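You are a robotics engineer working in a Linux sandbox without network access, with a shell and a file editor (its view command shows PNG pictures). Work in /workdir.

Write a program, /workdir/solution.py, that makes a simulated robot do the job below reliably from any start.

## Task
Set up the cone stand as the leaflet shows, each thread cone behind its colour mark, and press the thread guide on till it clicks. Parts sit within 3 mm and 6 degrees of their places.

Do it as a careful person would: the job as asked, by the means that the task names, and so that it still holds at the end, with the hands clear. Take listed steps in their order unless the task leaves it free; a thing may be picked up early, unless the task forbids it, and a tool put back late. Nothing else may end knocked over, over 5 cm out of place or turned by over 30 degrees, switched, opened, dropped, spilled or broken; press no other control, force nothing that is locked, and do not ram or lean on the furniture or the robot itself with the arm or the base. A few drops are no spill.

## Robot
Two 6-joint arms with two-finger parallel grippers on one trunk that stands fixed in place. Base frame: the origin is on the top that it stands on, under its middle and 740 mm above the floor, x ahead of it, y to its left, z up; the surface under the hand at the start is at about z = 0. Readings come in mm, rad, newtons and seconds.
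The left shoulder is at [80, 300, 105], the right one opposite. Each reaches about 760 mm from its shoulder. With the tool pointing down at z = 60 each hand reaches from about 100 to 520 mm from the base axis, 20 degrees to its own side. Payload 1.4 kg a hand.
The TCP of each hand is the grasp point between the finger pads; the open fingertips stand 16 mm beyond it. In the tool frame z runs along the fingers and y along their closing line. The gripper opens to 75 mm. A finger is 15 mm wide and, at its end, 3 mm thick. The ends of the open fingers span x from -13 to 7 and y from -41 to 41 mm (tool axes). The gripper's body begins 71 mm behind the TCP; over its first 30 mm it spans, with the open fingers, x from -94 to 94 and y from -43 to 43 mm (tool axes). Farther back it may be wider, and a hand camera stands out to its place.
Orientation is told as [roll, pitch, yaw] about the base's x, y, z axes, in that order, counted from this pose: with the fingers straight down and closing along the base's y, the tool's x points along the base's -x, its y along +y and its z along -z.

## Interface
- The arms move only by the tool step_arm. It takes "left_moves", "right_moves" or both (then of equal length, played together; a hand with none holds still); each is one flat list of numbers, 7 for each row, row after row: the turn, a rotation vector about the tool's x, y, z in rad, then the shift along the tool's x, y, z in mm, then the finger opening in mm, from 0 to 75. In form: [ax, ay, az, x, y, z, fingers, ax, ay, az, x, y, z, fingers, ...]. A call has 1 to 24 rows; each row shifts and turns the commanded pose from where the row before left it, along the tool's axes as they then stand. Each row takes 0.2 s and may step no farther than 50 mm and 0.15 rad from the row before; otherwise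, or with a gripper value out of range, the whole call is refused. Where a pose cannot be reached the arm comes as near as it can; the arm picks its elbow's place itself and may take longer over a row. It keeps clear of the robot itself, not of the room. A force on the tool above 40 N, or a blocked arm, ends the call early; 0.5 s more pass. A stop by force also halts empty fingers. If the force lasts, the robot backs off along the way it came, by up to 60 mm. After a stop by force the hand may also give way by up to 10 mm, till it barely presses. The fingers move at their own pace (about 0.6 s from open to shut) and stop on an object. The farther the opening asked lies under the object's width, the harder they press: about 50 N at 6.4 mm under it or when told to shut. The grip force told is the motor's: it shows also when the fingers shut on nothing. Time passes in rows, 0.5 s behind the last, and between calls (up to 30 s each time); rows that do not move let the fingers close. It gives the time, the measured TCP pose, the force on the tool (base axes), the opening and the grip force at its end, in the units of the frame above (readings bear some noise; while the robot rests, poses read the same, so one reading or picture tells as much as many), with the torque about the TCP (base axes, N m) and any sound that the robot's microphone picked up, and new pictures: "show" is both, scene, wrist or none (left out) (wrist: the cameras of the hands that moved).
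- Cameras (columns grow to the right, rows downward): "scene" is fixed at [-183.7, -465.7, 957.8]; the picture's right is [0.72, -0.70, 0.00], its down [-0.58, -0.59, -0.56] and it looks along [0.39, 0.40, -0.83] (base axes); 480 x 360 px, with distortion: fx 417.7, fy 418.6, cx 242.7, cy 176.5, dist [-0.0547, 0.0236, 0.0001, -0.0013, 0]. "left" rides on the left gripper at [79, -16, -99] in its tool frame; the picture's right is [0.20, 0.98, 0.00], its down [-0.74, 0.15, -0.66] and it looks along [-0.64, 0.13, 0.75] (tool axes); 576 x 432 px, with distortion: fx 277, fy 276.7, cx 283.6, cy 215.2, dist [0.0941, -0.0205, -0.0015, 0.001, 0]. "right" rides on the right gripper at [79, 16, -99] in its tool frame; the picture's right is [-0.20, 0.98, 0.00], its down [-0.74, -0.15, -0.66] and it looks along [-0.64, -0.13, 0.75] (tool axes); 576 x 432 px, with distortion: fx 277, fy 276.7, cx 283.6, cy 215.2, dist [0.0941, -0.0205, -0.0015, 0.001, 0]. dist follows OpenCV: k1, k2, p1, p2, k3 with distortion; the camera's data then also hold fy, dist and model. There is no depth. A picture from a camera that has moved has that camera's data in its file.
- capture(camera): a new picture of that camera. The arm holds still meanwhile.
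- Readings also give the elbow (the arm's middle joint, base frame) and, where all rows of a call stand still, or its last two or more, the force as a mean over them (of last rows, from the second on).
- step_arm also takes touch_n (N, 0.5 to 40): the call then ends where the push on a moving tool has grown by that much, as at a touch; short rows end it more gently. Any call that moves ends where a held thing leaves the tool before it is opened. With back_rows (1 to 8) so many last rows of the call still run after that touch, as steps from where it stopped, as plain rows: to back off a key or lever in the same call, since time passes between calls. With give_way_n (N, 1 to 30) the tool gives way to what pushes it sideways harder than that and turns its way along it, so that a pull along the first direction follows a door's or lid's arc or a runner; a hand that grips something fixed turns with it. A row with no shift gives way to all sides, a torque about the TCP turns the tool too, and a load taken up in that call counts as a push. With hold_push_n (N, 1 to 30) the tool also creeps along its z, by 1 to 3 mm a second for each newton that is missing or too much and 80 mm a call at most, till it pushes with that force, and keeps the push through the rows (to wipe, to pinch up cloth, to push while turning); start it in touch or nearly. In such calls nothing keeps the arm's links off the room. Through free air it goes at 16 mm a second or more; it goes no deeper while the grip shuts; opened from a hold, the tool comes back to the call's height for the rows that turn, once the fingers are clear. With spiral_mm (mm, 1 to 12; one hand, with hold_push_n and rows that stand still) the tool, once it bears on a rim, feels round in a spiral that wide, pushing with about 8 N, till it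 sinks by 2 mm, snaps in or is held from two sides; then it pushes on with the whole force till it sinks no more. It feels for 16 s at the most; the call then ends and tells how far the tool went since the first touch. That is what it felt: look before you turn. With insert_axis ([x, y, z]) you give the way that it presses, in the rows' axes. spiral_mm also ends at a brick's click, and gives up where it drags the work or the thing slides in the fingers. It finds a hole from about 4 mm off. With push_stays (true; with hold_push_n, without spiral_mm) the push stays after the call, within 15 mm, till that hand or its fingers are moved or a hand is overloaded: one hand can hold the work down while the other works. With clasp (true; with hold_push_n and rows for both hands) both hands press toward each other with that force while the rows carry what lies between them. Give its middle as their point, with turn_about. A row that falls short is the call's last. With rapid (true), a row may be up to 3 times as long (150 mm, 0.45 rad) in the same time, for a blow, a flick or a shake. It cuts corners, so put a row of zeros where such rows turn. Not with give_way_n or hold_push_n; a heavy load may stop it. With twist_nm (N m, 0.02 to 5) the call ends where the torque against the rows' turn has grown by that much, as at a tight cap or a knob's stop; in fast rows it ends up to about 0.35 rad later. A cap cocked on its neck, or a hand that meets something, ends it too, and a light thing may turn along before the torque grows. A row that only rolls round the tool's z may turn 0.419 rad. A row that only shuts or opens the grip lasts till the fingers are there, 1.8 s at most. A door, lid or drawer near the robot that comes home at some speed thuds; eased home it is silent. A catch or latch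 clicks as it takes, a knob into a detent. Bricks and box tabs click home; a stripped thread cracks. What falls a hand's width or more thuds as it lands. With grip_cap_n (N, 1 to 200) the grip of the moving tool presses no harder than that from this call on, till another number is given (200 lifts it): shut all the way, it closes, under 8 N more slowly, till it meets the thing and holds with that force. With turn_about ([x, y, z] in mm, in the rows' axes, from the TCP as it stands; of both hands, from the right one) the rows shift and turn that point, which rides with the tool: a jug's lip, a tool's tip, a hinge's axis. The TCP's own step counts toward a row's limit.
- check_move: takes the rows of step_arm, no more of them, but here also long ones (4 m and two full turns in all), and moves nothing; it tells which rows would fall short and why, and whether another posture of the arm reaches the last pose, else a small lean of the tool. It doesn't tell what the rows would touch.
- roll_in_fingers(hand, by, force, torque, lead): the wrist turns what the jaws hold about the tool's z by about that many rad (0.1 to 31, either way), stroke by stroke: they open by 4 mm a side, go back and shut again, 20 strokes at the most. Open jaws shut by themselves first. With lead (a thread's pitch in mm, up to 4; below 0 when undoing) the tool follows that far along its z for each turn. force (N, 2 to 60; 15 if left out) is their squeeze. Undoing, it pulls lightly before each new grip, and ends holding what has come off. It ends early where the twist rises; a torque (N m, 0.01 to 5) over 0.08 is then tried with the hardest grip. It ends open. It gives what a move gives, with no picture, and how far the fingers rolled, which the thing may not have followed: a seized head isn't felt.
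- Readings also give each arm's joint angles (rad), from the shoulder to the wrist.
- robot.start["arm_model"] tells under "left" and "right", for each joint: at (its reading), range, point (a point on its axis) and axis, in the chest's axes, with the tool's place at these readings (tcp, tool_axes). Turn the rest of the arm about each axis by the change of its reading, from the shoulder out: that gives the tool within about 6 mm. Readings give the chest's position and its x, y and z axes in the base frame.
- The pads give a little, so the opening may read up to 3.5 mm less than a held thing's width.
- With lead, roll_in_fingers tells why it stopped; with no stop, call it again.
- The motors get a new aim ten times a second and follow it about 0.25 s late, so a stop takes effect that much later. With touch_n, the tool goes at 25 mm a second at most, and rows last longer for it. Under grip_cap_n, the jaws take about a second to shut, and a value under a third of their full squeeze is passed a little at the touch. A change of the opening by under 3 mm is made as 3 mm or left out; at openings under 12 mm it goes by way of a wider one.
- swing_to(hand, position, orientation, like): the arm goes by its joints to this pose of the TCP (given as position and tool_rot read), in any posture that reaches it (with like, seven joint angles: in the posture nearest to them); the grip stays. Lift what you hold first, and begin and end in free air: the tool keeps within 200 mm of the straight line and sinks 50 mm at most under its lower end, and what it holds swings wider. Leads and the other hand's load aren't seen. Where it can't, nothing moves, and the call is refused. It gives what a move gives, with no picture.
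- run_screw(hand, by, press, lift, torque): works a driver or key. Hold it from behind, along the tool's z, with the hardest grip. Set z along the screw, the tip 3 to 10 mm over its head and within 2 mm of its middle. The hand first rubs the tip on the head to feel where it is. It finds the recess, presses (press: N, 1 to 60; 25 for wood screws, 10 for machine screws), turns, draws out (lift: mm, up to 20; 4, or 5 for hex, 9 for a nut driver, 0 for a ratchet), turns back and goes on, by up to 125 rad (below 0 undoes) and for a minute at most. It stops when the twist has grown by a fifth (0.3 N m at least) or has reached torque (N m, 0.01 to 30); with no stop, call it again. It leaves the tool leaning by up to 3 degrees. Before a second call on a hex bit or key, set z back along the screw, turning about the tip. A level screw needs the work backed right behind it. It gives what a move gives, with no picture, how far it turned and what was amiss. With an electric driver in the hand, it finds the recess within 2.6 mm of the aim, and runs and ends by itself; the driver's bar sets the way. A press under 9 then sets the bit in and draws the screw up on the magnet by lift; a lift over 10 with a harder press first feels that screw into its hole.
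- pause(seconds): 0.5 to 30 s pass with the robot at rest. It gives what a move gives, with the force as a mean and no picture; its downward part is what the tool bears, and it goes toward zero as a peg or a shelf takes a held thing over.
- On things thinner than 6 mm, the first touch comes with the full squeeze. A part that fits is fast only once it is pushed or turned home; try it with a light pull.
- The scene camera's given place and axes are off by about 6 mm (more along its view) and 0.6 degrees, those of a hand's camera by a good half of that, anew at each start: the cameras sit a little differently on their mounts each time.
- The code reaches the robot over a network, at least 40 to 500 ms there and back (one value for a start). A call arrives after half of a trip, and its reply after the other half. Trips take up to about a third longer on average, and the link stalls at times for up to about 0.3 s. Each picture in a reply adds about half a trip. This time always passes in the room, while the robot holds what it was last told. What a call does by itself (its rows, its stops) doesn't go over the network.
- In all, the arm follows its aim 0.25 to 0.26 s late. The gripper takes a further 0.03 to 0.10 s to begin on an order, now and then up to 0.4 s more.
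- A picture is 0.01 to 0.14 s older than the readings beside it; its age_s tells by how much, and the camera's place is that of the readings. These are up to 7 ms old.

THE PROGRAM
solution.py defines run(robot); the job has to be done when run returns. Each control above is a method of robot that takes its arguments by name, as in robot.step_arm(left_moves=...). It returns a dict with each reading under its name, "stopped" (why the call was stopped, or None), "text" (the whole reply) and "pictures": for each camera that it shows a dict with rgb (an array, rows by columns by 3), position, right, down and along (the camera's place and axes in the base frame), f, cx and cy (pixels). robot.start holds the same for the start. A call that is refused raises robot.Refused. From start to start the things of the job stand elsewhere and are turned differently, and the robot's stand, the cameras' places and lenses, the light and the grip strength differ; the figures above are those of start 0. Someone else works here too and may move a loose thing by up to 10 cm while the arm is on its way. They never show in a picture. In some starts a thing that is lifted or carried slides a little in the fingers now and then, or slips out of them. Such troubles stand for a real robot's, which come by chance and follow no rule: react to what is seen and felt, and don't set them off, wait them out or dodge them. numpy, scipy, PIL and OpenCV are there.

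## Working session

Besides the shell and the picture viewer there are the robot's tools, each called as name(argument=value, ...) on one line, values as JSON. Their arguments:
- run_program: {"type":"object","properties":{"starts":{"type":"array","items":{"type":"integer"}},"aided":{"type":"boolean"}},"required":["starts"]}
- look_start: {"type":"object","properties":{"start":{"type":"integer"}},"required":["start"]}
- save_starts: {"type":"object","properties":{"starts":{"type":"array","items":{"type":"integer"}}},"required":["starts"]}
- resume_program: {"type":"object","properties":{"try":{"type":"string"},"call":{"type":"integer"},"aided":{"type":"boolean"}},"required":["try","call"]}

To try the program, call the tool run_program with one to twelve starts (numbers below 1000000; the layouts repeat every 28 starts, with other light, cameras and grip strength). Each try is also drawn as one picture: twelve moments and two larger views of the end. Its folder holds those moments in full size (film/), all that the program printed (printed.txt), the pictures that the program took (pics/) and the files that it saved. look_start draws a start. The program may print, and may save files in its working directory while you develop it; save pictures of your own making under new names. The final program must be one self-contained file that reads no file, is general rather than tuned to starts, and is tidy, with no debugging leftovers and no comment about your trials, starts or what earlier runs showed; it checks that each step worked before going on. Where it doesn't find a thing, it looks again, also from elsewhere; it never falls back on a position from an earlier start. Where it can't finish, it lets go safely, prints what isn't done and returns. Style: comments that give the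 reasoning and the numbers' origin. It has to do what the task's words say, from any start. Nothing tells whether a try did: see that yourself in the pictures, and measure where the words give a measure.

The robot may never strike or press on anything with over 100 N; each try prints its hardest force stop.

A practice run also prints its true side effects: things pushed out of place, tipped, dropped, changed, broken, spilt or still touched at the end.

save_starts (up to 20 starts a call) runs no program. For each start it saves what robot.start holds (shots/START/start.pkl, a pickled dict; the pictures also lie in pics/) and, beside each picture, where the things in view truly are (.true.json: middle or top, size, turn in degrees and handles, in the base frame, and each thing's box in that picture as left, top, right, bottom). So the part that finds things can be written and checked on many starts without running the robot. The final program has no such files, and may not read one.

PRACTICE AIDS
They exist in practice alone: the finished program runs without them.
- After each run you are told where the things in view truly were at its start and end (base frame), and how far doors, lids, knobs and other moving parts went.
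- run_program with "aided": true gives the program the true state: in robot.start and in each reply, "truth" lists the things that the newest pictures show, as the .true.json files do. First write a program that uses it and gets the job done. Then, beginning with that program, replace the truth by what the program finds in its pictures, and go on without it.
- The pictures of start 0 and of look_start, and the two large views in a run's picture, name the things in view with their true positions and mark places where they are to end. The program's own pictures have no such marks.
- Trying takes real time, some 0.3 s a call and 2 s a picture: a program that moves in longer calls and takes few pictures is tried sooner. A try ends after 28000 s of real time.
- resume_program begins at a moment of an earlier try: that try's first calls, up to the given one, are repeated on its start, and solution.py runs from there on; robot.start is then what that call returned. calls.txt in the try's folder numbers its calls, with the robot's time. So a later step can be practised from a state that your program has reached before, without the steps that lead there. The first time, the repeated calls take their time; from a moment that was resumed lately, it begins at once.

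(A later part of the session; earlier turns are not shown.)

run_program(starts=[294,296,297,301,304,282,284,286,291,292,295,298])

```text
start 294: the program ran to its end; ended at 1475 s after 633 calls; force stops 0; side effects: none; picture: runs/035_start294/film.png
truly, at the start (base frame, mm): cone stand base middle [304.0, -148.0, 42.0], turned -84.0 degrees; flat mast middle [416.0, 111.0, 106.0], turned -85.0 degrees; felt pad middle [252.0, 250.0, 19.0], turned -85.0 degrees; cone holder middle [334.0, 180.0, 29.0], turned -85.0 degrees; yellow thread cone middle [383.0, -474.0, 61.0], turned -106.0 degrees; felt pad middle [259.0, 174.0, 19.0], turned -85.0 degrees; cone holder middle [364.0, 119.0, 29.0], turned -41.0 degrees; green thread cone middle [265.0, -541.0, 61.0], turned -106.0 degrees; felt pad middle [265.0, 98.0, 19.0], turned -85.0 degrees; cone holder middle [404.0, 263.0, 29.0], turned -85.0 degrees; red thread cone middle [358.0, -567.0, 61.0], turned -106.0 degrees; felt pad middle [328.0, 256.0, 19.0], turned -85.0 degrees; cone holder middle [456.0, 187.0, 27.0], turned 5.0 degrees; blue thread cone middle [291.0, -449.0, 61.0], turned -106.0 degrees; thread guide middle [430.0, -102.0, 22.0], turned -90.0 degrees; pad and holder board middle [334.0, 180.0, 17.0], turned -85.0 degrees
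truly, at the end (base frame, mm): cone stand base middle [304.0, -148.0, 42.0], turned -84.0 degrees; flat mast middle [303.0, -148.0, 110.0], turned -84.0 degrees; felt pad middle [318.0, -279.0, 16.0], turned -128.0 degrees; yellow thread cone middle [291.0, -17.0, 73.0], turned -20.0 degrees; felt pad middle [309.0, -201.0, 16.0], turned -129.0 degrees; green thread cone middle [300.0, -94.0, 73.0], turned 6.0 degrees; felt pad middle [298.0, -94.0, 16.0], turned -99.0 degrees; red thread cone middle [311.0, -201.0, 73.0], turned -24.0 degrees; felt pad middle [290.0, -16.0, 16.0], turned -128.0 degrees; blue thread cone middle [318.0, -277.0, 73.0], turned -79.0 degrees; thread guide middle [303.0, -148.0, 204.0], turned -85.0 degrees; thread cone board middle [324.0, -508.0, 12.0], turned -106.0 degrees; folded teal t-shirt middle [306.0, 626.0, 30.0], turned -89.0 degrees; folded teal t-shirt middle [312.0, 631.0, 10.0], turned -91.0 degrees; pad and holder board middle [334.0, 181.0, 17.0], turned -85.0 degrees
Setback: the green thread cone slid in the fingers
Done.

start 296: the program ran to its end; ended at 1449 s after 597 calls; force stops 0; side effects: none; picture: runs/035_start296/film.png
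truly, at the start (base frame, mm): cone stand base middle [255.0, -173.0, 42.0], turned -86.0 degrees; flat mast middle [375.0, 99.0, 106.0], turned -90.0 degrees; felt pad middle [223.0, 251.0, 19.0], turned -90.0 degrees; cone holder middle [309.0, 67.0, 29.0], turned -44.0 degrees; yellow thread cone middle [332.0, -457.0, 61.0], turned -84.0 degrees; felt pad middle [223.0, 175.0, 19.0], turned -90.0 degrees; cone holder middle [387.0, 281.0, 29.0], turned -98.0 degrees; green thread cone middle [247.0, -562.0, 61.0], turned -84.0 degrees; felt pad middle [223.0, 99.0, 19.0], turned -90.0 degrees; cone holder middle [396.0, 171.0, 29.0], turned 175.0 degrees; red thread cone middle [342.0, -552.0, 61.0], turned -84.0 degrees; felt pad middle [299.0, 251.0, 19.0], turned -90.0 degrees; cone holder middle [386.0, 50.0, 26.0], turned 70.0 degrees; blue thread cone middle [237.0, -467.0, 61.0], turned -84.0 degrees; thread guide middle [378.0, -201.0, 22.0], turned -105.0 degrees; guide rest middle [378.0, -201.0, 14.0], turned -105.0 degrees
truly, at the end (base frame, mm): cone stand base middle [255.0, -173.0, 42.0], turned -86.0 degrees; flat mast middle [254.0, -173.0, 110.0], turned -86.0 degrees; felt pad middle [251.0, -119.0, 16.0], turned -178.0 degrees; yellow thread cone middle [248.0, -41.0, 73.0], turned -7.0 degrees; felt pad middle [258.0, -227.0, 16.0], turned -116.0 degrees; green thread cone middle [253.0, -118.0, 73.0], turned 25.0 degrees; felt pad middle [263.0, -304.0, 16.0], turned -161.0 degrees; red thread cone middle [260.0, -226.0, 73.0], turned -19.0 degrees; felt pad middle [246.0, -41.0, 16.0], turned -147.0 degrees; blue thread cone middle [264.0, -304.0, 73.0], turned -44.0 degrees; thread guide middle [254.0, -173.0, 204.0], turned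 -87.0 degrees; thread cone board middle [290.0, -509.0, 12.0], turned -84.0 degrees; folded teal t-shirt middle [256.0, 626.0, 30.0], turned -89.0 degrees; folded teal t-shirt middle [262.0, 631.0, 10.0], turned -91.0 degrees; pad and holder board middle [299.0, 175.0, 17.0], turned -90.0 degrees; guide rest middle [376.0, -202.0, 14.0], turned -104.0 degrees
Done.

start 297: the program ran to its end; ended at 1395 s after 618 calls; force stops 0; side effects: none; picture: runs/035_start297/film.png
truly, at the start (base frame, mm): cone stand base middle [239.0, -170.0, 42.0], turned -85.0 degrees; flat mast middle [375.0, 99.0, 106.0], turned -90.0 degrees; felt pad middle [223.0, 251.0, 19.0], turned -90.0 degrees; cone holder middle [299.0, 175.0, 29.0], turned -90.0 degrees; yellow thread cone middle [372.0, -452.0, 61.0], turned -102.0 degrees; felt pad middle [223.0, 175.0, 19.0], turned -90.0 degrees; cone holder middle [292.0, 69.0, 29.0], turned 166.0 degrees; green thread cone middle [257.0, -525.0, 61.0], turned -102.0 degrees; felt pad middle [223.0, 99.0, 19.0], turned -90.0 degrees; cone holder middle [421.0, 243.0, 26.0], turned -125.0 degrees; red thread cone middle [351.0, -546.0, 61.0], turned -102.0 degrees; felt pad middle [299.0, 251.0, 19.0], turned -90.0 degrees; cone holder middle [400.0, 187.0, 29.0], turned 175.0 degrees; blue thread cone middle [278.0, -431.0, 61.0], turned -102.0 degrees; thread guide middle [353.0, -116.0, 22.0], turned 100.0 degrees; pad and holder board middle [299.0, 175.0, 17.0], turned -90.0 degrees
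truly, at the end (base frame, mm): cone stand base middle [239.0, -170.0, 42.0], turned -85.0 degrees; flat mast middle [241.0, -170.0, 110.0], turned -85.0 degrees; felt pad middle [235.0, -117.0, 16.0], turned -114.0 degrees; yellow thread cone middle [227.0, -39.0, 73.0], turned -26.0 degrees; felt pad middle [244.0, -224.0, 16.0], turned -115.0 degrees; green thread cone middle [236.0, -117.0, 73.0], turned -4.0 degrees; felt pad middle [251.0, -301.0, 16.0], turned -129.0 degrees; red thread cone middle [244.0, -225.0, 73.0], turned -48.0 degrees; felt pad middle [228.0, -39.0, 16.0], turned -132.0 degrees; blue thread cone middle [253.0, -302.0, 73.0], turned -69.0 degrees; thread guide middle [243.0, -170.0, 204.0], turned 96.0 degrees; thread cone board middle [314.0, -488.0, 12.0], turned -102.0 degrees; folded teal t-shirt middle [256.0, 626.0, 30.0], turned -89.0 degrees; folded teal t-shirt middle [262.0, 631.0, 10.0], turned -91.0 degrees; pad and holder board middle [300.0, 176.0, 17.0], turned -90.0 degrees; guide rest middle [370.0, -122.0, 14.0], turned -84.0 degrees
Done.

start 301: the program ran to its end; ended at 1332 s after 593 calls; force stops 0; side effects: none; picture: runs/035_start301/film.png
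truly, at the start (base frame, mm): cone stand base middle [303.0, -155.0, 42.0], turned -85.0 degrees; flat mast middle [425.0, 99.0, 106.0], turned -90.0 degrees; felt pad middle [273.0, 251.0, 19.0], turned -90.0 degrees; cone holder middle [370.0, 167.0, 29.0], turned -23.0 degrees; yellow thread cone middle [386.0, -422.0, 61.0], turned -95.0 degrees; felt pad middle [273.0, 175.0, 19.0], turned -90.0 degrees; cone holder middle [340.0, 49.0, 26.0], turned -99.0 degrees; green thread cone middle [282.0, -510.0, 61.0], turned -95.0 degrees; felt pad middle [273.0, 99.0, 19.0], turned -90.0 degrees; cone holder middle [446.0, 268.0, 29.0], turned -57.0 degrees; red thread cone middle [378.0, -518.0, 61.0], turned -95.0 degrees; felt pad middle [349.0, 251.0, 19.0], turned -90.0 degrees; cone holder middle [444.0, 189.0, 29.0], turned -27.0 degrees; blue thread cone middle [290.0, -414.0, 61.0], turned -95.0 degrees; thread guide middle [423.0, -116.0, 22.0], turned -88.0 degrees; pad and holder board middle [349.0, 175.0, 17.0], turned -90.0 degrees
truly, at the end (base frame, mm): cone stand base middle [303.0, -155.0, 42.0], turned -85.0 degrees; flat mast middle [303.0, -156.0, 110.0], turned -85.0 degrees; felt pad middle [308.0, -209.0, 16.0], turned -145.0 degrees; yellow thread cone middle [293.0, -24.0, 73.0], turned -21.0 degrees; felt pad middle [315.0, -287.0, 16.0], turned -145.0 degrees; green thread cone middle [300.0, -102.0, 73.0], turned -19.0 degrees; felt pad middle [299.0, -101.0, 16.0], turned -99.0 degrees; red thread cone middle [308.0, -209.0, 73.0], turned -43.0 degrees; felt pad middle [292.0, -24.0, 16.0], turned -147.0 degrees; blue thread cone middle [317.0, -287.0, 73.0], turned -63.0 degrees; thread guide middle [303.0, -156.0, 204.0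], turned -86.0 degrees; thread cone board middle [334.0, -466.0, 12.0], turned -95.0 degrees; folded teal t-shirt middle [306.0, 626.0, 30.0], turned -89.0 degrees; pad and holder board middle [349.0, 175.0, 17.0], turned -90.0 degrees
Done.

start 304: the program ran to its end; ended at 1514 s after 665 calls; force stops 0; side effects: none; picture: runs/035_start304/film.png
truly, at the start (base frame, mm): cone stand base middle [284.0, -100.0, 42.0], turned -90.0 degrees; flat mast middle [420.0, 161.0, 106.0], turned -87.0 degrees; felt pad middle [261.0, 306.0, 19.0], turned -87.0 degrees; cone holder middle [340.0, 234.0, 29.0], turned -87.0 degrees; yellow thread cone middle [414.0, -383.0, 61.0], turned -101.0 degrees; felt pad middle [265.0, 230.0, 19.0], turned -87.0 degrees; cone holder middle [369.0, 106.0, 25.0], turned -44.0 degrees; green thread cone middle [302.0, -459.0, 61.0], turned -101.0 degrees; felt pad middle [268.0, 154.0, 19.0], turned -87.0 degrees; cone holder middle [413.0, 313.0, 29.0], turned -87.0 degrees; red thread cone middle [396.0, -477.0, 61.0], turned -101.0 degrees; felt pad middle [337.0, 310.0, 19.0], turned -87.0 degrees; cone holder middle [435.0, 206.0, 29.0], turned -164.0 degrees; blue thread cone middle [320.0, -365.0, 61.0], turned -101.0 degrees; thread guide middle [412.0, -155.0, 22.0], turned -91.0 degrees; pad and holder board middle [340.0, 234.0, 17.0], turned -87.0 degrees
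truly, at the end (base frame, mm): cone stand base middle [284.0, -100.0, 42.0], turned -90.0 degrees; flat mast middle [284.0, -100.0, 110.0], turned -90.0 degrees; felt pad middle [284.0, -232.0, 16.0], turned 123.0 degrees; yellow thread cone middle [286.0, 33.0, 73.0], turned -30.0 degrees; felt pad middle [284.0, -154.0, 16.0], turned -76.0 degrees; green thread cone middle [285.0, -45.0, 73.0], turned -18.0 degrees; felt pad middle [284.0, -46.0, 16.0], turned -105.0 degrees; red thread cone middle [285.0, -153.0, 73.0], turned -44.0 degrees; felt pad middle [284.0, 32.0, 16.0], turned -135.0 degrees; blue thread cone middle [285.0, -232.0, 73.0], turned -73.0 degrees; thread guide middle [284.0, -100.0, 204.0], turned -91.0 degrees; thread cone board middle [358.0, -421.0, 12.0], turned -101.0 degrees; folded teal t-shirt middle [306.0, 676.0, 30.0], turned -89.0 degrees; pad and holder board middle [342.0, 234.0, 17.0], turned -87.0 degrees; folded teal t-shirt middle [312.0, 681.0, 10.0], turned -91.0 degrees; guide rest middle [409.0, -156.0, 14.0], turned -91.0 degrees
Setback: the felt pad is not where it was
Done.

start 282: the program ran to its end; ended at 1323 s after 606 calls; force stops 0; side effects: none; picture: runs/035_start282/film.png
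truly, at the start (base frame, mm): cone stand base middle [295.0, -176.0, 42.0], turned -87.0 degrees; flat mast middle [421.0, 87.0, 106.0], turned -93.0 degrees; felt pad middle [277.0, 246.0, 19.0], turned -93.0 degrees; cone holder middle [349.0, 166.0, 29.0], turned -93.0 degrees; yellow thread cone middle [392.0, -438.0, 61.0], turned -98.0 degrees; felt pad middle [273.0, 170.0, 19.0], turned -93.0 degrees; cone holder middle [381.0, 109.0, 29.0], turned -66.0 degrees; green thread cone middle [284.0, -520.0, 61.0], turned -98.0 degrees; cone holder middle [476.0, 282.0, 26.0], turned 105.0 degrees; red thread cone middle [379.0, -533.0, 61.0], turned -98.0 degrees; felt pad middle [353.0, 242.0, 19.0], turned -93.0 degrees; cone holder middle [452.0, 154.0, 29.0], turned 147.0 degrees; blue thread cone middle [297.0, -425.0, 61.0], turned -98.0 degrees; thread guide middle [429.0, -129.0, 22.0], turned -88.0 degrees; pad and holder board middle [349.0, 166.0, 17.0], turned -93.0 degrees; guide rest middle [429.0, -129.0, 14.0], turned -88.0 degrees
truly, at the end (base frame, mm): cone stand base middle [295.0, -176.0, 42.0], turned -87.0 degrees; flat mast middle [295.0, -176.0, 110.0], turned -87.0 degrees; yellow thread cone middle [291.0, -44.0, 73.0], turned -25.0 degrees; felt pad middle [297.0, -229.0, 16.0], turned -147.0 degrees; green thread cone middle [294.0, -122.0, 73.0], turned -14.0 degrees; felt pad middle [301.0, -307.0, 16.0], turned -162.0 degrees; red thread cone middle [299.0, -231.0, 73.0], turned -37.0 degrees; felt pad middle [289.0, -44.0, 16.0], turned -132.0 degrees; blue thread cone middle [302.0, -308.0, 73.0], turned -67.0 degrees; thread guide middle [295.0, -176.0, 204.0], turned -88.0 degrees; thread cone board middle [338.0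, -479.0, 12.0], turned -98.0 degrees; folded teal t-shirt middle [306.0, 626.0, 30.0], turned -89.0 degrees; folded teal t-shirt middle [312.0, 631.0, 10.0], turned -91.0 degrees; pad and holder board middle [348.0, 167.0, 17.0], turned -93.0 degrees; guide rest middle [427.0, -131.0, 14.0], turned -89.0 degrees
Done.

start 284: the program ran to its end; ended at 1273 s after 593 calls; force stops 0; side effects: none; picture: runs/035_start284/film.png
truly, at the start (base frame, mm): cone stand base middle [279.0, -157.0, 42.0], turned -89.0 degrees; flat mast middle [420.0, 94.0, 106.0], turned -90.0 degrees; felt pad middle [269.0, 246.0, 19.0], turned -90.0 degrees; cone holder middle [345.0, 170.0, 29.0], turned -90.0 degrees; yellow thread cone middle [372.0, -419.0, 61.0], turned -69.0 degrees; felt pad middle [269.0, 170.0, 19.0], turned -90.0 degrees; cone holder middle [375.0, 80.0, 29.0], turned 28.0 degrees; green thread cone middle [316.0, -543.0, 61.0], turned -69.0 degrees; felt pad middle [268.0, 94.0, 19.0], turned -90.0 degrees; cone holder middle [438.0, 257.0, 29.0], turned -6.0 degrees; red thread cone middle [406.0, -509.0, 61.0], turned -69.0 degrees; felt pad middle [345.0, 246.0, 19.0], turned -90.0 degrees; cone holder middle [438.0, 156.0, 29.0], turned 16.0 degrees; blue thread cone middle [281.0, -446.0, 61.0], turned -69.0 degrees; thread guide middle [398.0, -95.0, 21.0], turned -109.0 degrees; thread cone board middle [344.0, -481.0, 12.0], turned -69.0 degrees
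truly, at the end (base frame, mm): cone stand base middle [279.0, -157.0, 42.0], turned -89.0 degrees; flat mast middle [279.0, -157.0, 110.0], turned -89.0 degrees; felt pad middle [280.0, -212.0, 16.0], turned -178.0 degrees; yellow thread cone middle [278.0, -24.0, 73.0], turned 3.0 degrees; felt pad middle [281.0, -289.0, 16.0], turned -177.0 degrees; green thread cone middle [278.0, -102.0, 73.0], turned 14.0 degrees; red thread cone middle [280.0, -212.0, 73.0], turned -28.0 degrees; blue thread cone middle [282.0, -290.0, 73.0], turned -40.0 degrees; thread guide middle [279.0, -157.0, 204.0], turned -90.0 degrees; thread cone board middle [344.0, -481.0, 12.0], turned -69.0 degrees; folded teal t-shirt middle [306.0, 626.0, 30.0], turned -89.0 degrees; folded teal t-shirt middle [312.0, 631.0, 10.0], turned -91.0 degrees; pad and holder board middle [345.0, 171.0, 17.0], turned -90.0 degrees; guide rest middle [413.0, -148.0, 14.0], turned -91.0 degrees
Done.

start 286: the program ran to its end; ended at 1587 s after 705 calls; force stops 0; side effects: none; picture: runs/035_start286/film.png
truly, at the start (base frame, mm): cone stand base middle [242.0, -161.0, 42.0], turned -90.0 degrees; flat mast middle [368.0, 139.0, 106.0], turned -81.0 degrees; felt pad middle [193.0, 263.0, 19.0], turned -81.0 degrees; cone holder middle [280.0, 201.0, 29.0], turned -81.0 degrees; yellow thread cone middle [371.0, -481.0, 61.0], turned 173.0 degrees; felt pad middle [205.0, 188.0, 19.0], turned -81.0 degrees; cone holder middle [293.0, 126.0, 29.0], turned -81.0 degrees; green thread cone middle [236.0, -528.0, 61.0], turned -100.0 degrees; felt pad middle [218.0, 114.0, 19.0], turned -81.0 degrees; cone holder middle [421.0, 294.0, 21.0], turned -101.0 degrees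; red thread cone middle [330.0, -545.0, 61.0], turned -100.0 degrees; felt pad middle [268.0, 276.0, 19.0], turned -81.0 degrees; cone holder middle [355.0, 214.0, 29.0], turned -81.0 degrees; blue thread cone middle [253.0, -433.0, 61.0], turned -100.0 degrees; thread guide middle [339.0, -189.0, 10.0], turned 92.0 degrees; guide rest middle [388.0, -191.0, 14.0], turned -97.0 degrees
truly, at the end (base frame, mm): cone stand base middle [242.0, -161.0, 42.0], turned -90.0 degrees; flat mast middle [242.0, -161.0, 110.0], turned -90.0 degrees; felt pad middle [242.0, -293.0, 16.0], turned -134.0 degrees; yellow thread cone middle [242.0, -28.0, 73.0], turned -94.0 degrees; felt pad middle [242.0, -215.0, 16.0], turned -90.0 degrees; green thread cone middle [244.0, -107.0, 73.0], turned -38.0 degrees; felt pad middle [243.0, -107.0, 16.0], turned -82.0 degrees; red thread cone middle [243.0, -214.0, 73.0], turned -35.0 degrees; felt pad middle [242.0, -29.0, 16.0], turned -105.0 degrees; blue thread cone middle [244.0, -293.0, 73.0], turned -70.0 degrees; thread guide middle [242.0, -161.0, 204.0], turned -90.0 degrees; thread cone board middle [291.0, -489.0, 12.0], turned -100.0 degrees; folded teal t-shirt middle [256.0, 626.0, 30.0], turned -89.0 degrees; folded teal t-shirt middle [262.0, 631.0, 10.0], turned -91.0 degrees; pad and holder board middle [280.0, 202.0, 17.0], turned -81.0 degrees; guide rest middle [388.0, -191.0, 14.0], turned -97.0 degrees
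Setback: the felt pad is not where it was
Done.

start 291: the program ran to its end; ended at 1392 s after 632 calls; force stops 0; side effects: none; picture: runs/035_start291/film.png
truly, at the start (base frame, mm): cone stand base middle [243.0, -169.0, 42.0], turned -87.0 degrees; flat mast middle [365.0, 105.0, 106.0], turned -86.0 degrees; felt pad middle [204.0, 247.0, 19.0], turned -86.0 degrees; cone holder middle [285.0, 176.0, 29.0], turned -86.0 degrees; yellow thread cone middle [359.0, -440.0, 61.0], turned -96.0 degrees; felt pad middle [209.0, 171.0, 19.0], turned -86.0 degrees; cone holder middle [312.0, 52.0, 26.0], turned -89.0 degrees; green thread cone middle [253.0, -525.0, 61.0], turned -96.0 degrees; felt pad middle [214.0, 95.0, 19.0], turned -86.0 degrees; cone holder middle [413.0, 158.0, 25.0], turned 40.0 degrees; felt pad middle [280.0, 252.0, 19.0], turned -86.0 degrees; cone holder middle [347.0, 157.0, 29.0], turned -68.0 degrees; thread guide middle [326.0, -141.0, 10.0], turned 91.0 degrees; guide rest middle [379.0, -165.0, 14.0], turned -91.0 degrees; pad and holder board middle [285.0, 176.0, 17.0], turned -86.0 degrees; cone stand leaflet middle [576.0, -184.0, 133.0], turned -87.0 degrees
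truly, at the end (base frame, mm): cone stand base middle [243.0, -169.0, 42.0], turned -87.0 degrees; flat mast middle [243.0, -169.0, 110.0], turned -87.0 degrees; felt pad middle [251.0, -301.0, 16.0], turned 173.0 degrees; yellow thread cone middle [237.0, -36.0, 73.0], turned -26.0 degrees; felt pad middle [246.0, -223.0, 16.0], turned -117.0 degrees; green thread cone middle [241.0, -114.0, 73.0], turned 0.0 degrees; felt pad middle [240.0, -115.0, 16.0], turned -114.0 degrees; red thread cone middle [247.0, -223.0, 73.0], turned -35.0 degrees; felt pad middle [236.0, -37.0, 16.0], turned -102.0 degrees; blue thread cone middle [252.0, -301.0, 73.0], turned -68.0 degrees; thread guide middle [243.0, -169.0, 204.0], turned -87.0 degrees; thread cone board middle [306.0, -482.0, 12.0], turned -96.0 degrees; folded teal t-shirt middle [262.0, 631.0, 10.0], turned -91.0 degrees; pad and holder board middle [283.0, 177.0, 17.0], turned -86.0 degrees; guide rest middle [379.0, -165.0, 14.0], turned -91.0 degrees
Setback: no thread guide is to be seen that can be brought to its place
Done.

start 292: the program ran to its end; ended at 1565 s after 670 calls; force stops 0; side effects: none; picture: runs/035_start292/film.png
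truly, at the start (base frame, mm): cone stand base middle [309.0, -200.0, 42.0], turned -91.0 degrees; flat mast middle [425.0, 49.0, 106.0], turned -90.0 degrees; felt pad middle [273.0, 201.0, 19.0], turned -90.0 degrees; cone holder middle [349.0, 125.0, 29.0], turned -90.0 degrees; yellow thread cone middle [401.0, -464.0, 61.0], turned -81.0 degrees; felt pad middle [273.0, 125.0, 19.0], turned -90.0 degrees; cone holder middle [366.0, 2.0, 26.0], turned -56.0 degrees; green thread cone middle [321.0, -574.0, 61.0], turned -81.0 degrees; felt pad middle [273.0, 49.0, 19.0], turned -90.0 degrees; cone holder middle [575.0, 141.0, 21.0], turned 129.0 degrees; red thread cone middle [416.0, -559.0, 61.0], turned -81.0 degrees; felt pad middle [349.0, 201.0, 19.0], turned -90.0 degrees; cone holder middle [444.0, -3.0, 25.0], turned -33.0 degrees; blue thread cone middle [306.0, -479.0, 61.0], turned -81.0 degrees; thread guide middle [413.0, -207.0, 22.0], turned -91.0 degrees; guide rest middle [413.0, -207.0, 14.0], turned -91.0 degrees
truly, at the end (base frame, mm): cone stand base middle [309.0, -200.0, 42.0], turned -91.0 degrees; flat mast middle [309.0, -200.0, 110.0], turned -91.0 degrees; felt pad middle [309.0, -146.0, 16.0], turned -136.0 degrees; yellow thread cone middle [311.0, -66.0, 73.0], turned -15.0 degrees; felt pad middle [308.0, -332.0, 16.0], turned -151.0 degrees; green thread cone middle [310.0, -145.0, 73.0], turned -30.0 degrees; felt pad middle [308.0, -254.0, 16.0], turned -106.0 degrees; red thread cone middle [310.0, -253.0, 73.0], turned -35.0 degrees; felt pad middle [310.0, -68.0, 16.0], turned -120.0 degrees; blue thread cone middle [308.0, -332.0, 73.0], turned -47.0 degrees; thread guide middle [309.0, -200.0, 204.0], turned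 -91.0 degrees; folded teal t-shirt middle [306.0, 576.0, 30.0], turned -89.0 degrees; folded teal t-shirt middle [312.0, 581.0, 10.0], turned -91.0 degrees; thread cone board middle [361.0, -519.0, 12.0], turned -81.0 degrees; guide rest middle [411.0, -208.0, 14.0], turned -91.0 degrees; pad and holder board middle [348.0, 126.0, 17.0], turned -90.0 degrees
Setback: the cone holder is not on its pad
Setback: the green thread cone slid in the fingers
Done.

start 295: the program ran to its end; ended at 1448 s after 671 calls; force stops 0; side effects: none; picture: runs/035_start295/film.png
truly, at the start (base frame, mm): cone stand base middle [293.0, -161.0, 42.0], turned -99.0 degrees; flat mast middle [406.0, 110.0, 106.0], turned -92.0 degrees; felt pad middle [261.0, 268.0, 19.0], turned -92.0 degrees; cone holder middle [365.0, 145.0, 29.0], turned -114.0 degrees; yellow thread cone middle [391.0, -447.0, 61.0], turned -100.0 degrees; felt pad middle [258.0, 192.0, 19.0], turned -92.0 degrees; cone holder middle [372.0, 58.0, 25.0], turned -76.0 degrees; green thread cone middle [280.0, -525.0, 61.0], turned -100.0 degrees; felt pad middle [255.0, 116.0, 19.0], turned -92.0 degrees; cone holder middle [472.0, 256.0, 21.0], turned -176.0 degrees; red thread cone middle [375.0, -541.0, 61.0], turned -100.0 degrees; felt pad middle [337.0, 265.0, 19.0], turned -92.0 degrees; cone holder middle [430.0, 59.0, 26.0], turned -98.0 degrees; blue thread cone middle [297.0, -430.0, 61.0], turned -100.0 degrees; thread guide middle [423.0, -205.0, 22.0], turned -94.0 degrees; guide rest middle [423.0, -205.0, 14.0], turned -94.0 degrees
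truly, at the end (base frame, mm): cone stand base middle [293.0, -161.0, 42.0], turned -99.0 degrees; flat mast middle [293.0, -161.0, 110.0], turned -99.0 degrees; felt pad middle [301.0, -108.0, 16.0], turned -114.0 degrees; yellow thread cone middle [314.0, -29.0, 73.0], turned -29.0 degrees; felt pad middle [285.0, -214.0, 16.0], turned -137.0 degrees; green thread cone middle [303.0, -107.0, 73.0], turned -17.0 degrees; felt pad middle [273.0, -291.0, 16.0], turned -131.0 degrees; red thread cone middle [286.0, -214.0, 73.0], turned -43.0 degrees; felt pad middle [313.0, -30.0, 16.0], turned -144.0 degrees; blue thread cone middle [274.0, -292.0, 73.0], turned -66.0 degrees; thread guide middle [293.0, -161.0, 204.0], turned -99.0 degrees; thread cone board middle [336.0, -486.0, 12.0], turned -100.0 degrees; folded teal t-shirt middle [306.0, 626.0, 30.0], turned -89.0 degrees; folded teal t-shirt middle [312.0, 631.0, 10.0], turned -91.0 degrees; pad and holder board middle [333.0, 189.0, 17.0], turned -92.0 degrees; guide rest middle [419.0, -206.0, 14.0], turned -94.0 degrees
Setback: the felt pad is not where it was
Setback: the left arm stopped in row 6 (left hand): the held thing left the tool; the commanded pose is now the measured one
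Done.

start 298: the program ran to its end; ended at 1381 s after 597 calls; force stops 0; side effects: none; picture: runs/035_start298/film.png
truly, at the start (base frame, mm): cone stand base middle [261.0, -104.0, 42.0], turned -89.0 degrees; flat mast middle [375.0, 149.0, 106.0], turned -90.0 degrees; felt pad middle [223.0, 301.0, 19.0], turned -90.0 degrees; cone holder middle [318.0, 173.0, 29.0], turned -168.0 degrees; yellow thread cone middle [375.0, -400.0, 61.0], turned -85.0 degrees; felt pad middle [223.0, 225.0, 19.0], turned -90.0 degrees; cone holder middle [292.0, 101.0, 26.0], turned -96.0 degrees; green thread cone middle [287.0, -504.0, 61.0], turned -85.0 degrees; felt pad middle [223.0, 149.0, 19.0], turned -90.0 degrees; cone holder middle [375.0, 301.0, 29.0], turned -90.0 degrees; red thread cone middle [383.0, -495.0, 61.0], turned -85.0 degrees; felt pad middle [299.0, 301.0, 19.0], turned -90.0 degrees; cone holder middle [423.0, 201.0, 26.0], turned 84.0 degrees; blue thread cone middle [278.0, -410.0, 61.0], turned -87.0 degrees; thread guide middle [372.0, -53.0, 22.0], turned -78.0 degrees; thread cone board middle [331.0, -452.0, 12.0], turned -85.0 degrees
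truly, at the end (base frame, mm): cone stand base middle [262.0, -104.0, 42.0], turned -89.0 degrees; flat mast middle [261.0, -105.0, 110.0], turned -89.0 degrees; felt pad middle [261.0, -51.0, 16.0], turned -133.0 degrees; yellow thread cone middle [259.0, 27.0, 73.0], turned -7.0 degrees; felt pad middle [263.0, -158.0, 16.0], turned -164.0 degrees; green thread cone middle [261.0, -50.0, 73.0], turned 10.0 degrees; felt pad middle [264.0, -236.0, 16.0], turned -118.0 degrees; red thread cone middle [263.0, -157.0, 73.0], turned -16.0 degrees; felt pad middle [258.0, 28.0, 16.0], turned -138.0 degrees; blue thread cone middle [266.0, -236.0, 73.0], turned -37.0 degrees; thread guide middle [261.0, -105.0, 204.0], turned -89.0 degrees; thread cone board middle [331.0, -452.0, 12.0], turned -85.0 degrees; pad and holder board middle [298.0, 225.0, 17.0], turned -90.0 degrees
Done.
```

```bash
cd /workdir && ls runs/035_start297 runs/035_start297/film && cat runs/035_start297/printed.txt | head -20 && tail -32 runs/035_start297/calls.txt | cut -c1-220
```

```text
runs/035_start297:
calls.txt
film
film.png
pics
printed.txt
solution.py

runs/035_start297/film:
00_0s.png
01_71s.png
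02_98s.png
03_159s.png
04_254s.png
05_355s.png
06_444s.png
07_621s.png
08_860s.png
09_1119s.png
10_1244s.png
11_1395s.png
Done.
587 1328.7 s capture
588 1330.2 s step_arm
589 1331.6 s step_arm
590 1333.8 s step_arm
591 1334.0 s capture
592 1334.4 s capture
593 1336.5 s step_arm
594 1342.1 s step_arm
595 1347.0 s step_arm
596 1352.2 s step_arm
597 1352.4 s capture
598 1354.1 s step_arm
599 1356.7 s step_arm
600 1358.5 s step_arm
601 1359.8 s step_arm
602 1361.0 s step_arm
603 1362.7 s step_arm
604 1364.1 s step_arm
605 1365.4 s step_arm
606 1366.8 s step_arm
607 1368.1 s step_arm
608 1369.5 s step_arm
609 1370.8 s step_arm
610 1372.2 s step_arm
611 1377.1 s step_arm
612 1378.9 s step_arm
613 1380.2 s step_arm
614 1381.6 s step_arm
615 1383.2 s step_arm
616 1388.7 s step_arm
617 1393.1 s step_arm
618 1395.0 s step_arm
```

View /workdir/runs/035_start297/film.png

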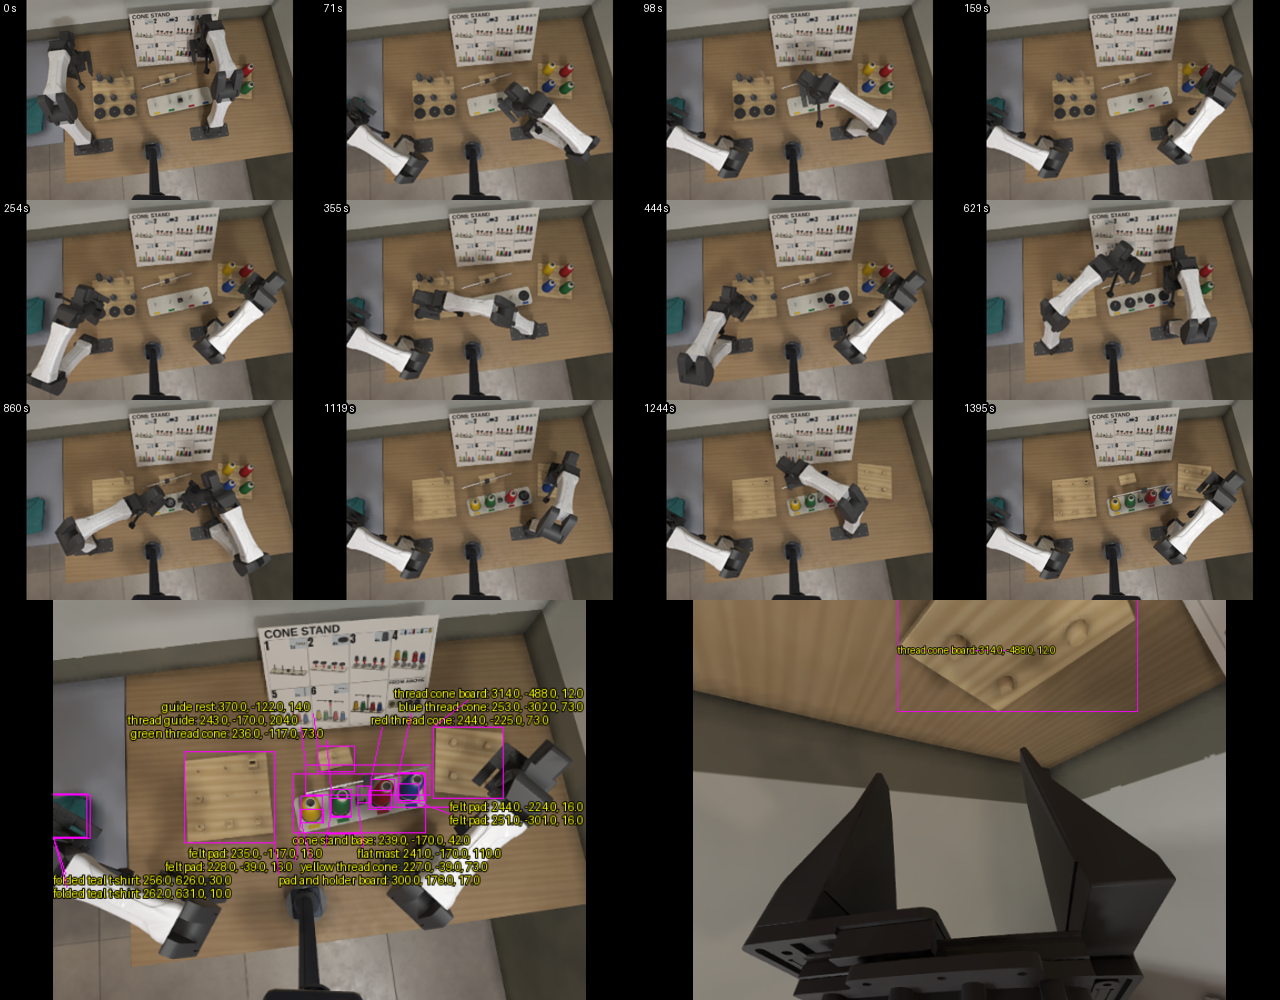

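```bash
cd /workdir && sed -n 134,237p src/d_things.py; ls runs/035_start297/pics | tail -20
```

```text
def mast():
    """Both ends are chamfered and look alike, but the guide clicks only on the one that was uppermost in the tray."""
    bar = block(*MAST_SIDES, 0, MAST_LENGTH)
    outlines = [Outline(np.vstack([block(14, 8, 2, MAST_LENGTH - 2), block(12, 6, 0, MAST_LENGTH)]), EITHER)]
    outlines += [Outline(block(14, 0, 2, MAST_LENGTH - 2) + 4 * side, EITHER, 2, facing=side, mirror=True) for side in (Y, -Y)]
    grips, stances = [], []
    for yaw, (width, depth) in ((np.pi / 2, MAST_SIDES), (0, MAST_SIDES[::-1])):
        for height, cost in ((183, 0), (165, 0.02), (135, 0.1)):
            grips += slanted(height, (0, 0, 6), width, (10, 20, 30, 40, 50, 60, 75, 90), yaw, cost)
        # It may lie on either face. Then the fingertips' lowest corner comes within 1 mm of the table.
        stances.append(about(Y, np.pi / 2, (-MAST_LENGTH / 2, 0, depth / 2)) @ about(UP, -yaw))
        grips += [Grip(apply(about(UP, yaw), (depth / 2 - 1, 0, height)), aimed(yaw, t * DEG), (7 if t > 90 else -5.1, 0, 16),
                       width, 0.6) for height in (184, 160, 130, 98, 66, 36, 12) for t in (53, 60, 68, 78, 90, 105, 120, 132)]
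    return Part("mast", "metal", [bar], outlines, turns=2, pitch=3.0, grips=grips, depth=28, squeeze=40, play=18, steep=0.2,
                stances=stances, levels=(4, 18), lookalikes=[(about(UP, np.pi / 2), 0)])


HUB_TOP, ROD_HEIGHT = 26.5, 21.6


def guide():
    """It is held by its rod, beside the hub: so the hand may lean any way, as it must to reach the mast's top."""
    hub, height = block(23.5, 19.45, 0, HUB_TOP), ROD_HEIGHT
    rods = [along_x(lathe((2, a), (2, b), count=8)) + height * UP for a, b in ((-140, -70), (-70, -12), (12, 70), (70, 140))]
    eyelets = [block(12, 3, 9, 20) + u * X for u in SPINDLES]
    rod = along_x(lathe((2.2, -140), (2.2, 140), count=12)) + height * UP
    outlines = [Outline(hub, DARK, greyer=1.5), Outline(rod, EITHER, keep=lambda p, eye: np.abs(p[:, 0]) > 16, greyer=3)]
    leans = np.array([12, 24, 36, 48, 60, 75, 90])
    grips = [Grip((25, 0, height), about(X, lean * DEG) @ aimed(0, tilt * DEG), (1, 0, 10), 4,
                  max(0, abs(lean) - 45) / 30 + tilt / 100) for lean in (*-leans, 0, *leans) for tilt in (0, 16, 30)]
    # For a mast that is too near one arm and too far from the other: a grip between the eyelets, pointing at the hub.
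    grips += [Grip((-95, 0, height), about(X, lean * DEG) @ aimed(0, 50 * DEG), (1, 0, 10), 4, 2.5) for lean in range(-60, 61, 20)]
    # Upside down, its rod is too near the table, so it is taken by the hub. The last tilt can lay it on its side.
    grips += slanted(10, (1, 0, 11), 19.5, (-150, -170)) + slanted(8, (1, 0, 13), 23.5, (-150, -170, 138), np.pi / 2)
    rolls = about(X, circle(4), HUB_TOP / 2 * UP) @ pose(-HUB_TOP / 2 * UP)      # only the rod's place tells them apart
    return Part("thread guide", "dark", [hub] + rods + eyelets, outlines, turns=2, pitch=3.0, grips=grips, depth=18,
                squeeze=50, play=12, steep=0, stances=(HERE, shifted(rolls[1], -3.5 * UP), rolls[2]),
                lookalikes=[(roll, 0.02) for roll in rolls[1:]])


SPINDLES = (-132, -54, 54, 132)       # along the base's x; the colour marks lie on their -y side
PLATE_TOP, SOCKET_TOP, SPINDLE_TOP = 12.0, 39.6, 84.0


def marks():
    return [block(31.8, 10.85, PLATE_TOP) + (u, -38.4, 0) for u in SPINDLES]


def base(colours=None):
    """Each mark shows best in the channel that its colour lacks; until the colours are read, all channels count."""
    plate, socket = rounded(343.4, 95.6, 16.4, 2.6, 11.3), block(23.55, 19.5, PLATE_TOP, SOCKET_TOP)
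    spindles = [lathe((3, PLATE_TOP), (3, 81), (1.3, SPINDLE_TOP), count=12) + u * X for u in SPINDLES]
    lacks = {"yellow": (0, 0, -1), "green": (-1, 0, 0), "red": (0, -1, 0), "blue": (-1, 0, 0)}
    outlines = [Outline(plate, (-0.4, 0, 1), 0.7, keep=lambda p, eye: p[:, 2] > 10.5),
                Outline(rounded(343.7, 95.25, 16.4, 3.1, 11.6), (-0.7, 0, 1), 0.2, keep=lambda p, eye: p[:, 2] < 5),
                Outline(socket, DARK), Outline(block(14.2, 8.2, SOCKET_TOP), DARK, facing=UP)]
    outlines += [Outline(m, lacks[colours[k]] if colours else DARK) for k, m in enumerate(marks())]
    outlines += [Outline(s, EITHER, 0.3) for s in spindles]
    return Kind("base", "pale", [block(344, 96, 0, PLATE_TOP), socket] + spindles, outlines, [plate],
                [socket] + marks(), flat=1, pitch=6.0)


BOARD_TOP = 8.0


def board(name, width, depth, pegs, turns):
    """A wooden tray. The edges of its top are the ones to see: on the far side as outline, on the near side as ridge."""
    slab = block(width, depth, 0, BOARD_TOP)
    outlines = [Outline(block(width, depth, BOARD_TOP + 0.3), (0, 1, 0))]
    return Kind(name, "timber", [slab] + pegs, outlines, flat=1, turns=turns, pitch=7.0)


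# The pad tray has a 3 x 3 grid of places, 76 mm apart: four pads on pedestals, four bare pegs, the mast's socket.
PAD_PLACES = np.array([(-76, -76, 15), (0, -76, 15), (76, -76, 15), (-76, 0, 15)], float)
BARE_PEGS = np.array([(0, 0, 0), (76, 0, 0), (-76, 76, 0), (0, 76, 0)], float)
MAST_PLACE = np.array([76, 76, BOARD_TOP])


def tray():
    pegs = [lathe((2.7, BOARD_TOP), (2.7, 25), count=8) + (x, y, 0) for x, y, _ in (*PAD_PLACES, *BARE_PEGS)]
    return board("pad tray", 224, 224, pegs + [block(24, 20, 0, 26) + MAST_PLACE], 1)


def full_tray():
    """The tray with its pads on: their pattern is easy to find, and it tells which way round the tray lies."""
    pads = [PAD.outlines[0].points + p for p in PAD_PLACES]
    solids = TRAY.solids[:1] + [PAD.solids[0] + p for p in PAD_PLACES] + [MAST.solids[0] + MAST_PLACE]
    return Kind("pad tray", "dark", solids, TRAY.outlines + [Outline(p, DARK, greyer=1.5) for p in pads], pads, flat=1, pitch=8.0)


def leaflet():
    """An A3 sheet that leans back by 27 degrees; the origin is the middle of its lower edge."""
    sheet = np.array([(x, y, z) for x, z in ((0, 0), (134, 265)) for y in (-210, 210)], float)
    lower = np.minimum(sheet, (50.6, 999, 100))
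    return Kind("leaflet", "pale", [np.vstack([sheet, sheet[:2] + 193 * X])],
                [Outline(sheet, (-0.5, 0, 1), keep=lambda p, eye: p[:, 2] < 60)], [lower], pitch=12.0)


PAD, HOLDER, MAST, GUIDE = pad(), holder(), mast(), guide()
CONES = {colour: cone(colour) for colour in THREADS}
TRAY = tray()
FULL_TRAY, LEAFLET = full_tray(), leaflet()
CONE_TRAY = board("cone tray", 190, 190, [], 4)
REST = board("guide rest", 90, 56, [block(14, 8, BOARD_TOP, 27)], 2)
621_right.json
621_right.png
627_right.json
627_right.png
628_left.json
628_left.png
632_right.json
632_right.png
633_left.json
633_left.png
638_right.json
638_right.png
639_left.json
639_left.png
643_right.json
643_right.png
644_left.json
644_left.png
649_right.json
649_right.png
```

```bash
cd /workdir && ls runs/035_start297/pics | tail -50 | grep png | tr '\n' ' '; python3 - <<'E'
import cv2,numpy as np
d='runs/035_start297/pics/'
ims=[cv2.imread(d+n)[::-1,::-1] for n in ('638_right.png','639_left.png','643_right.png','644_left.png','649_right.png')]
ims.append(cv2.resize(cv2.imread('runs/035_start297/film/11_1395s.png'),(576,432)))
cv2.imwrite('v/a.png',np.vstack([np.hstack(ims[:3]),np.hstack(ims[3:])]))
E
```

```text
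549_left.png 554_left.png 566_left.png 567_right.png 569_left.png 570_right.png 572_right.png 576_left.png 577_right.png 581_left.png 582_right.png 590_right.png 598_right.png 608_right.png 612_right.png 621_right.png 627_right.png 628_left.png 632_right.png 633_left.png 638_right.png 639_left.png 643_right.png 644_left.png 649_right.png 
```

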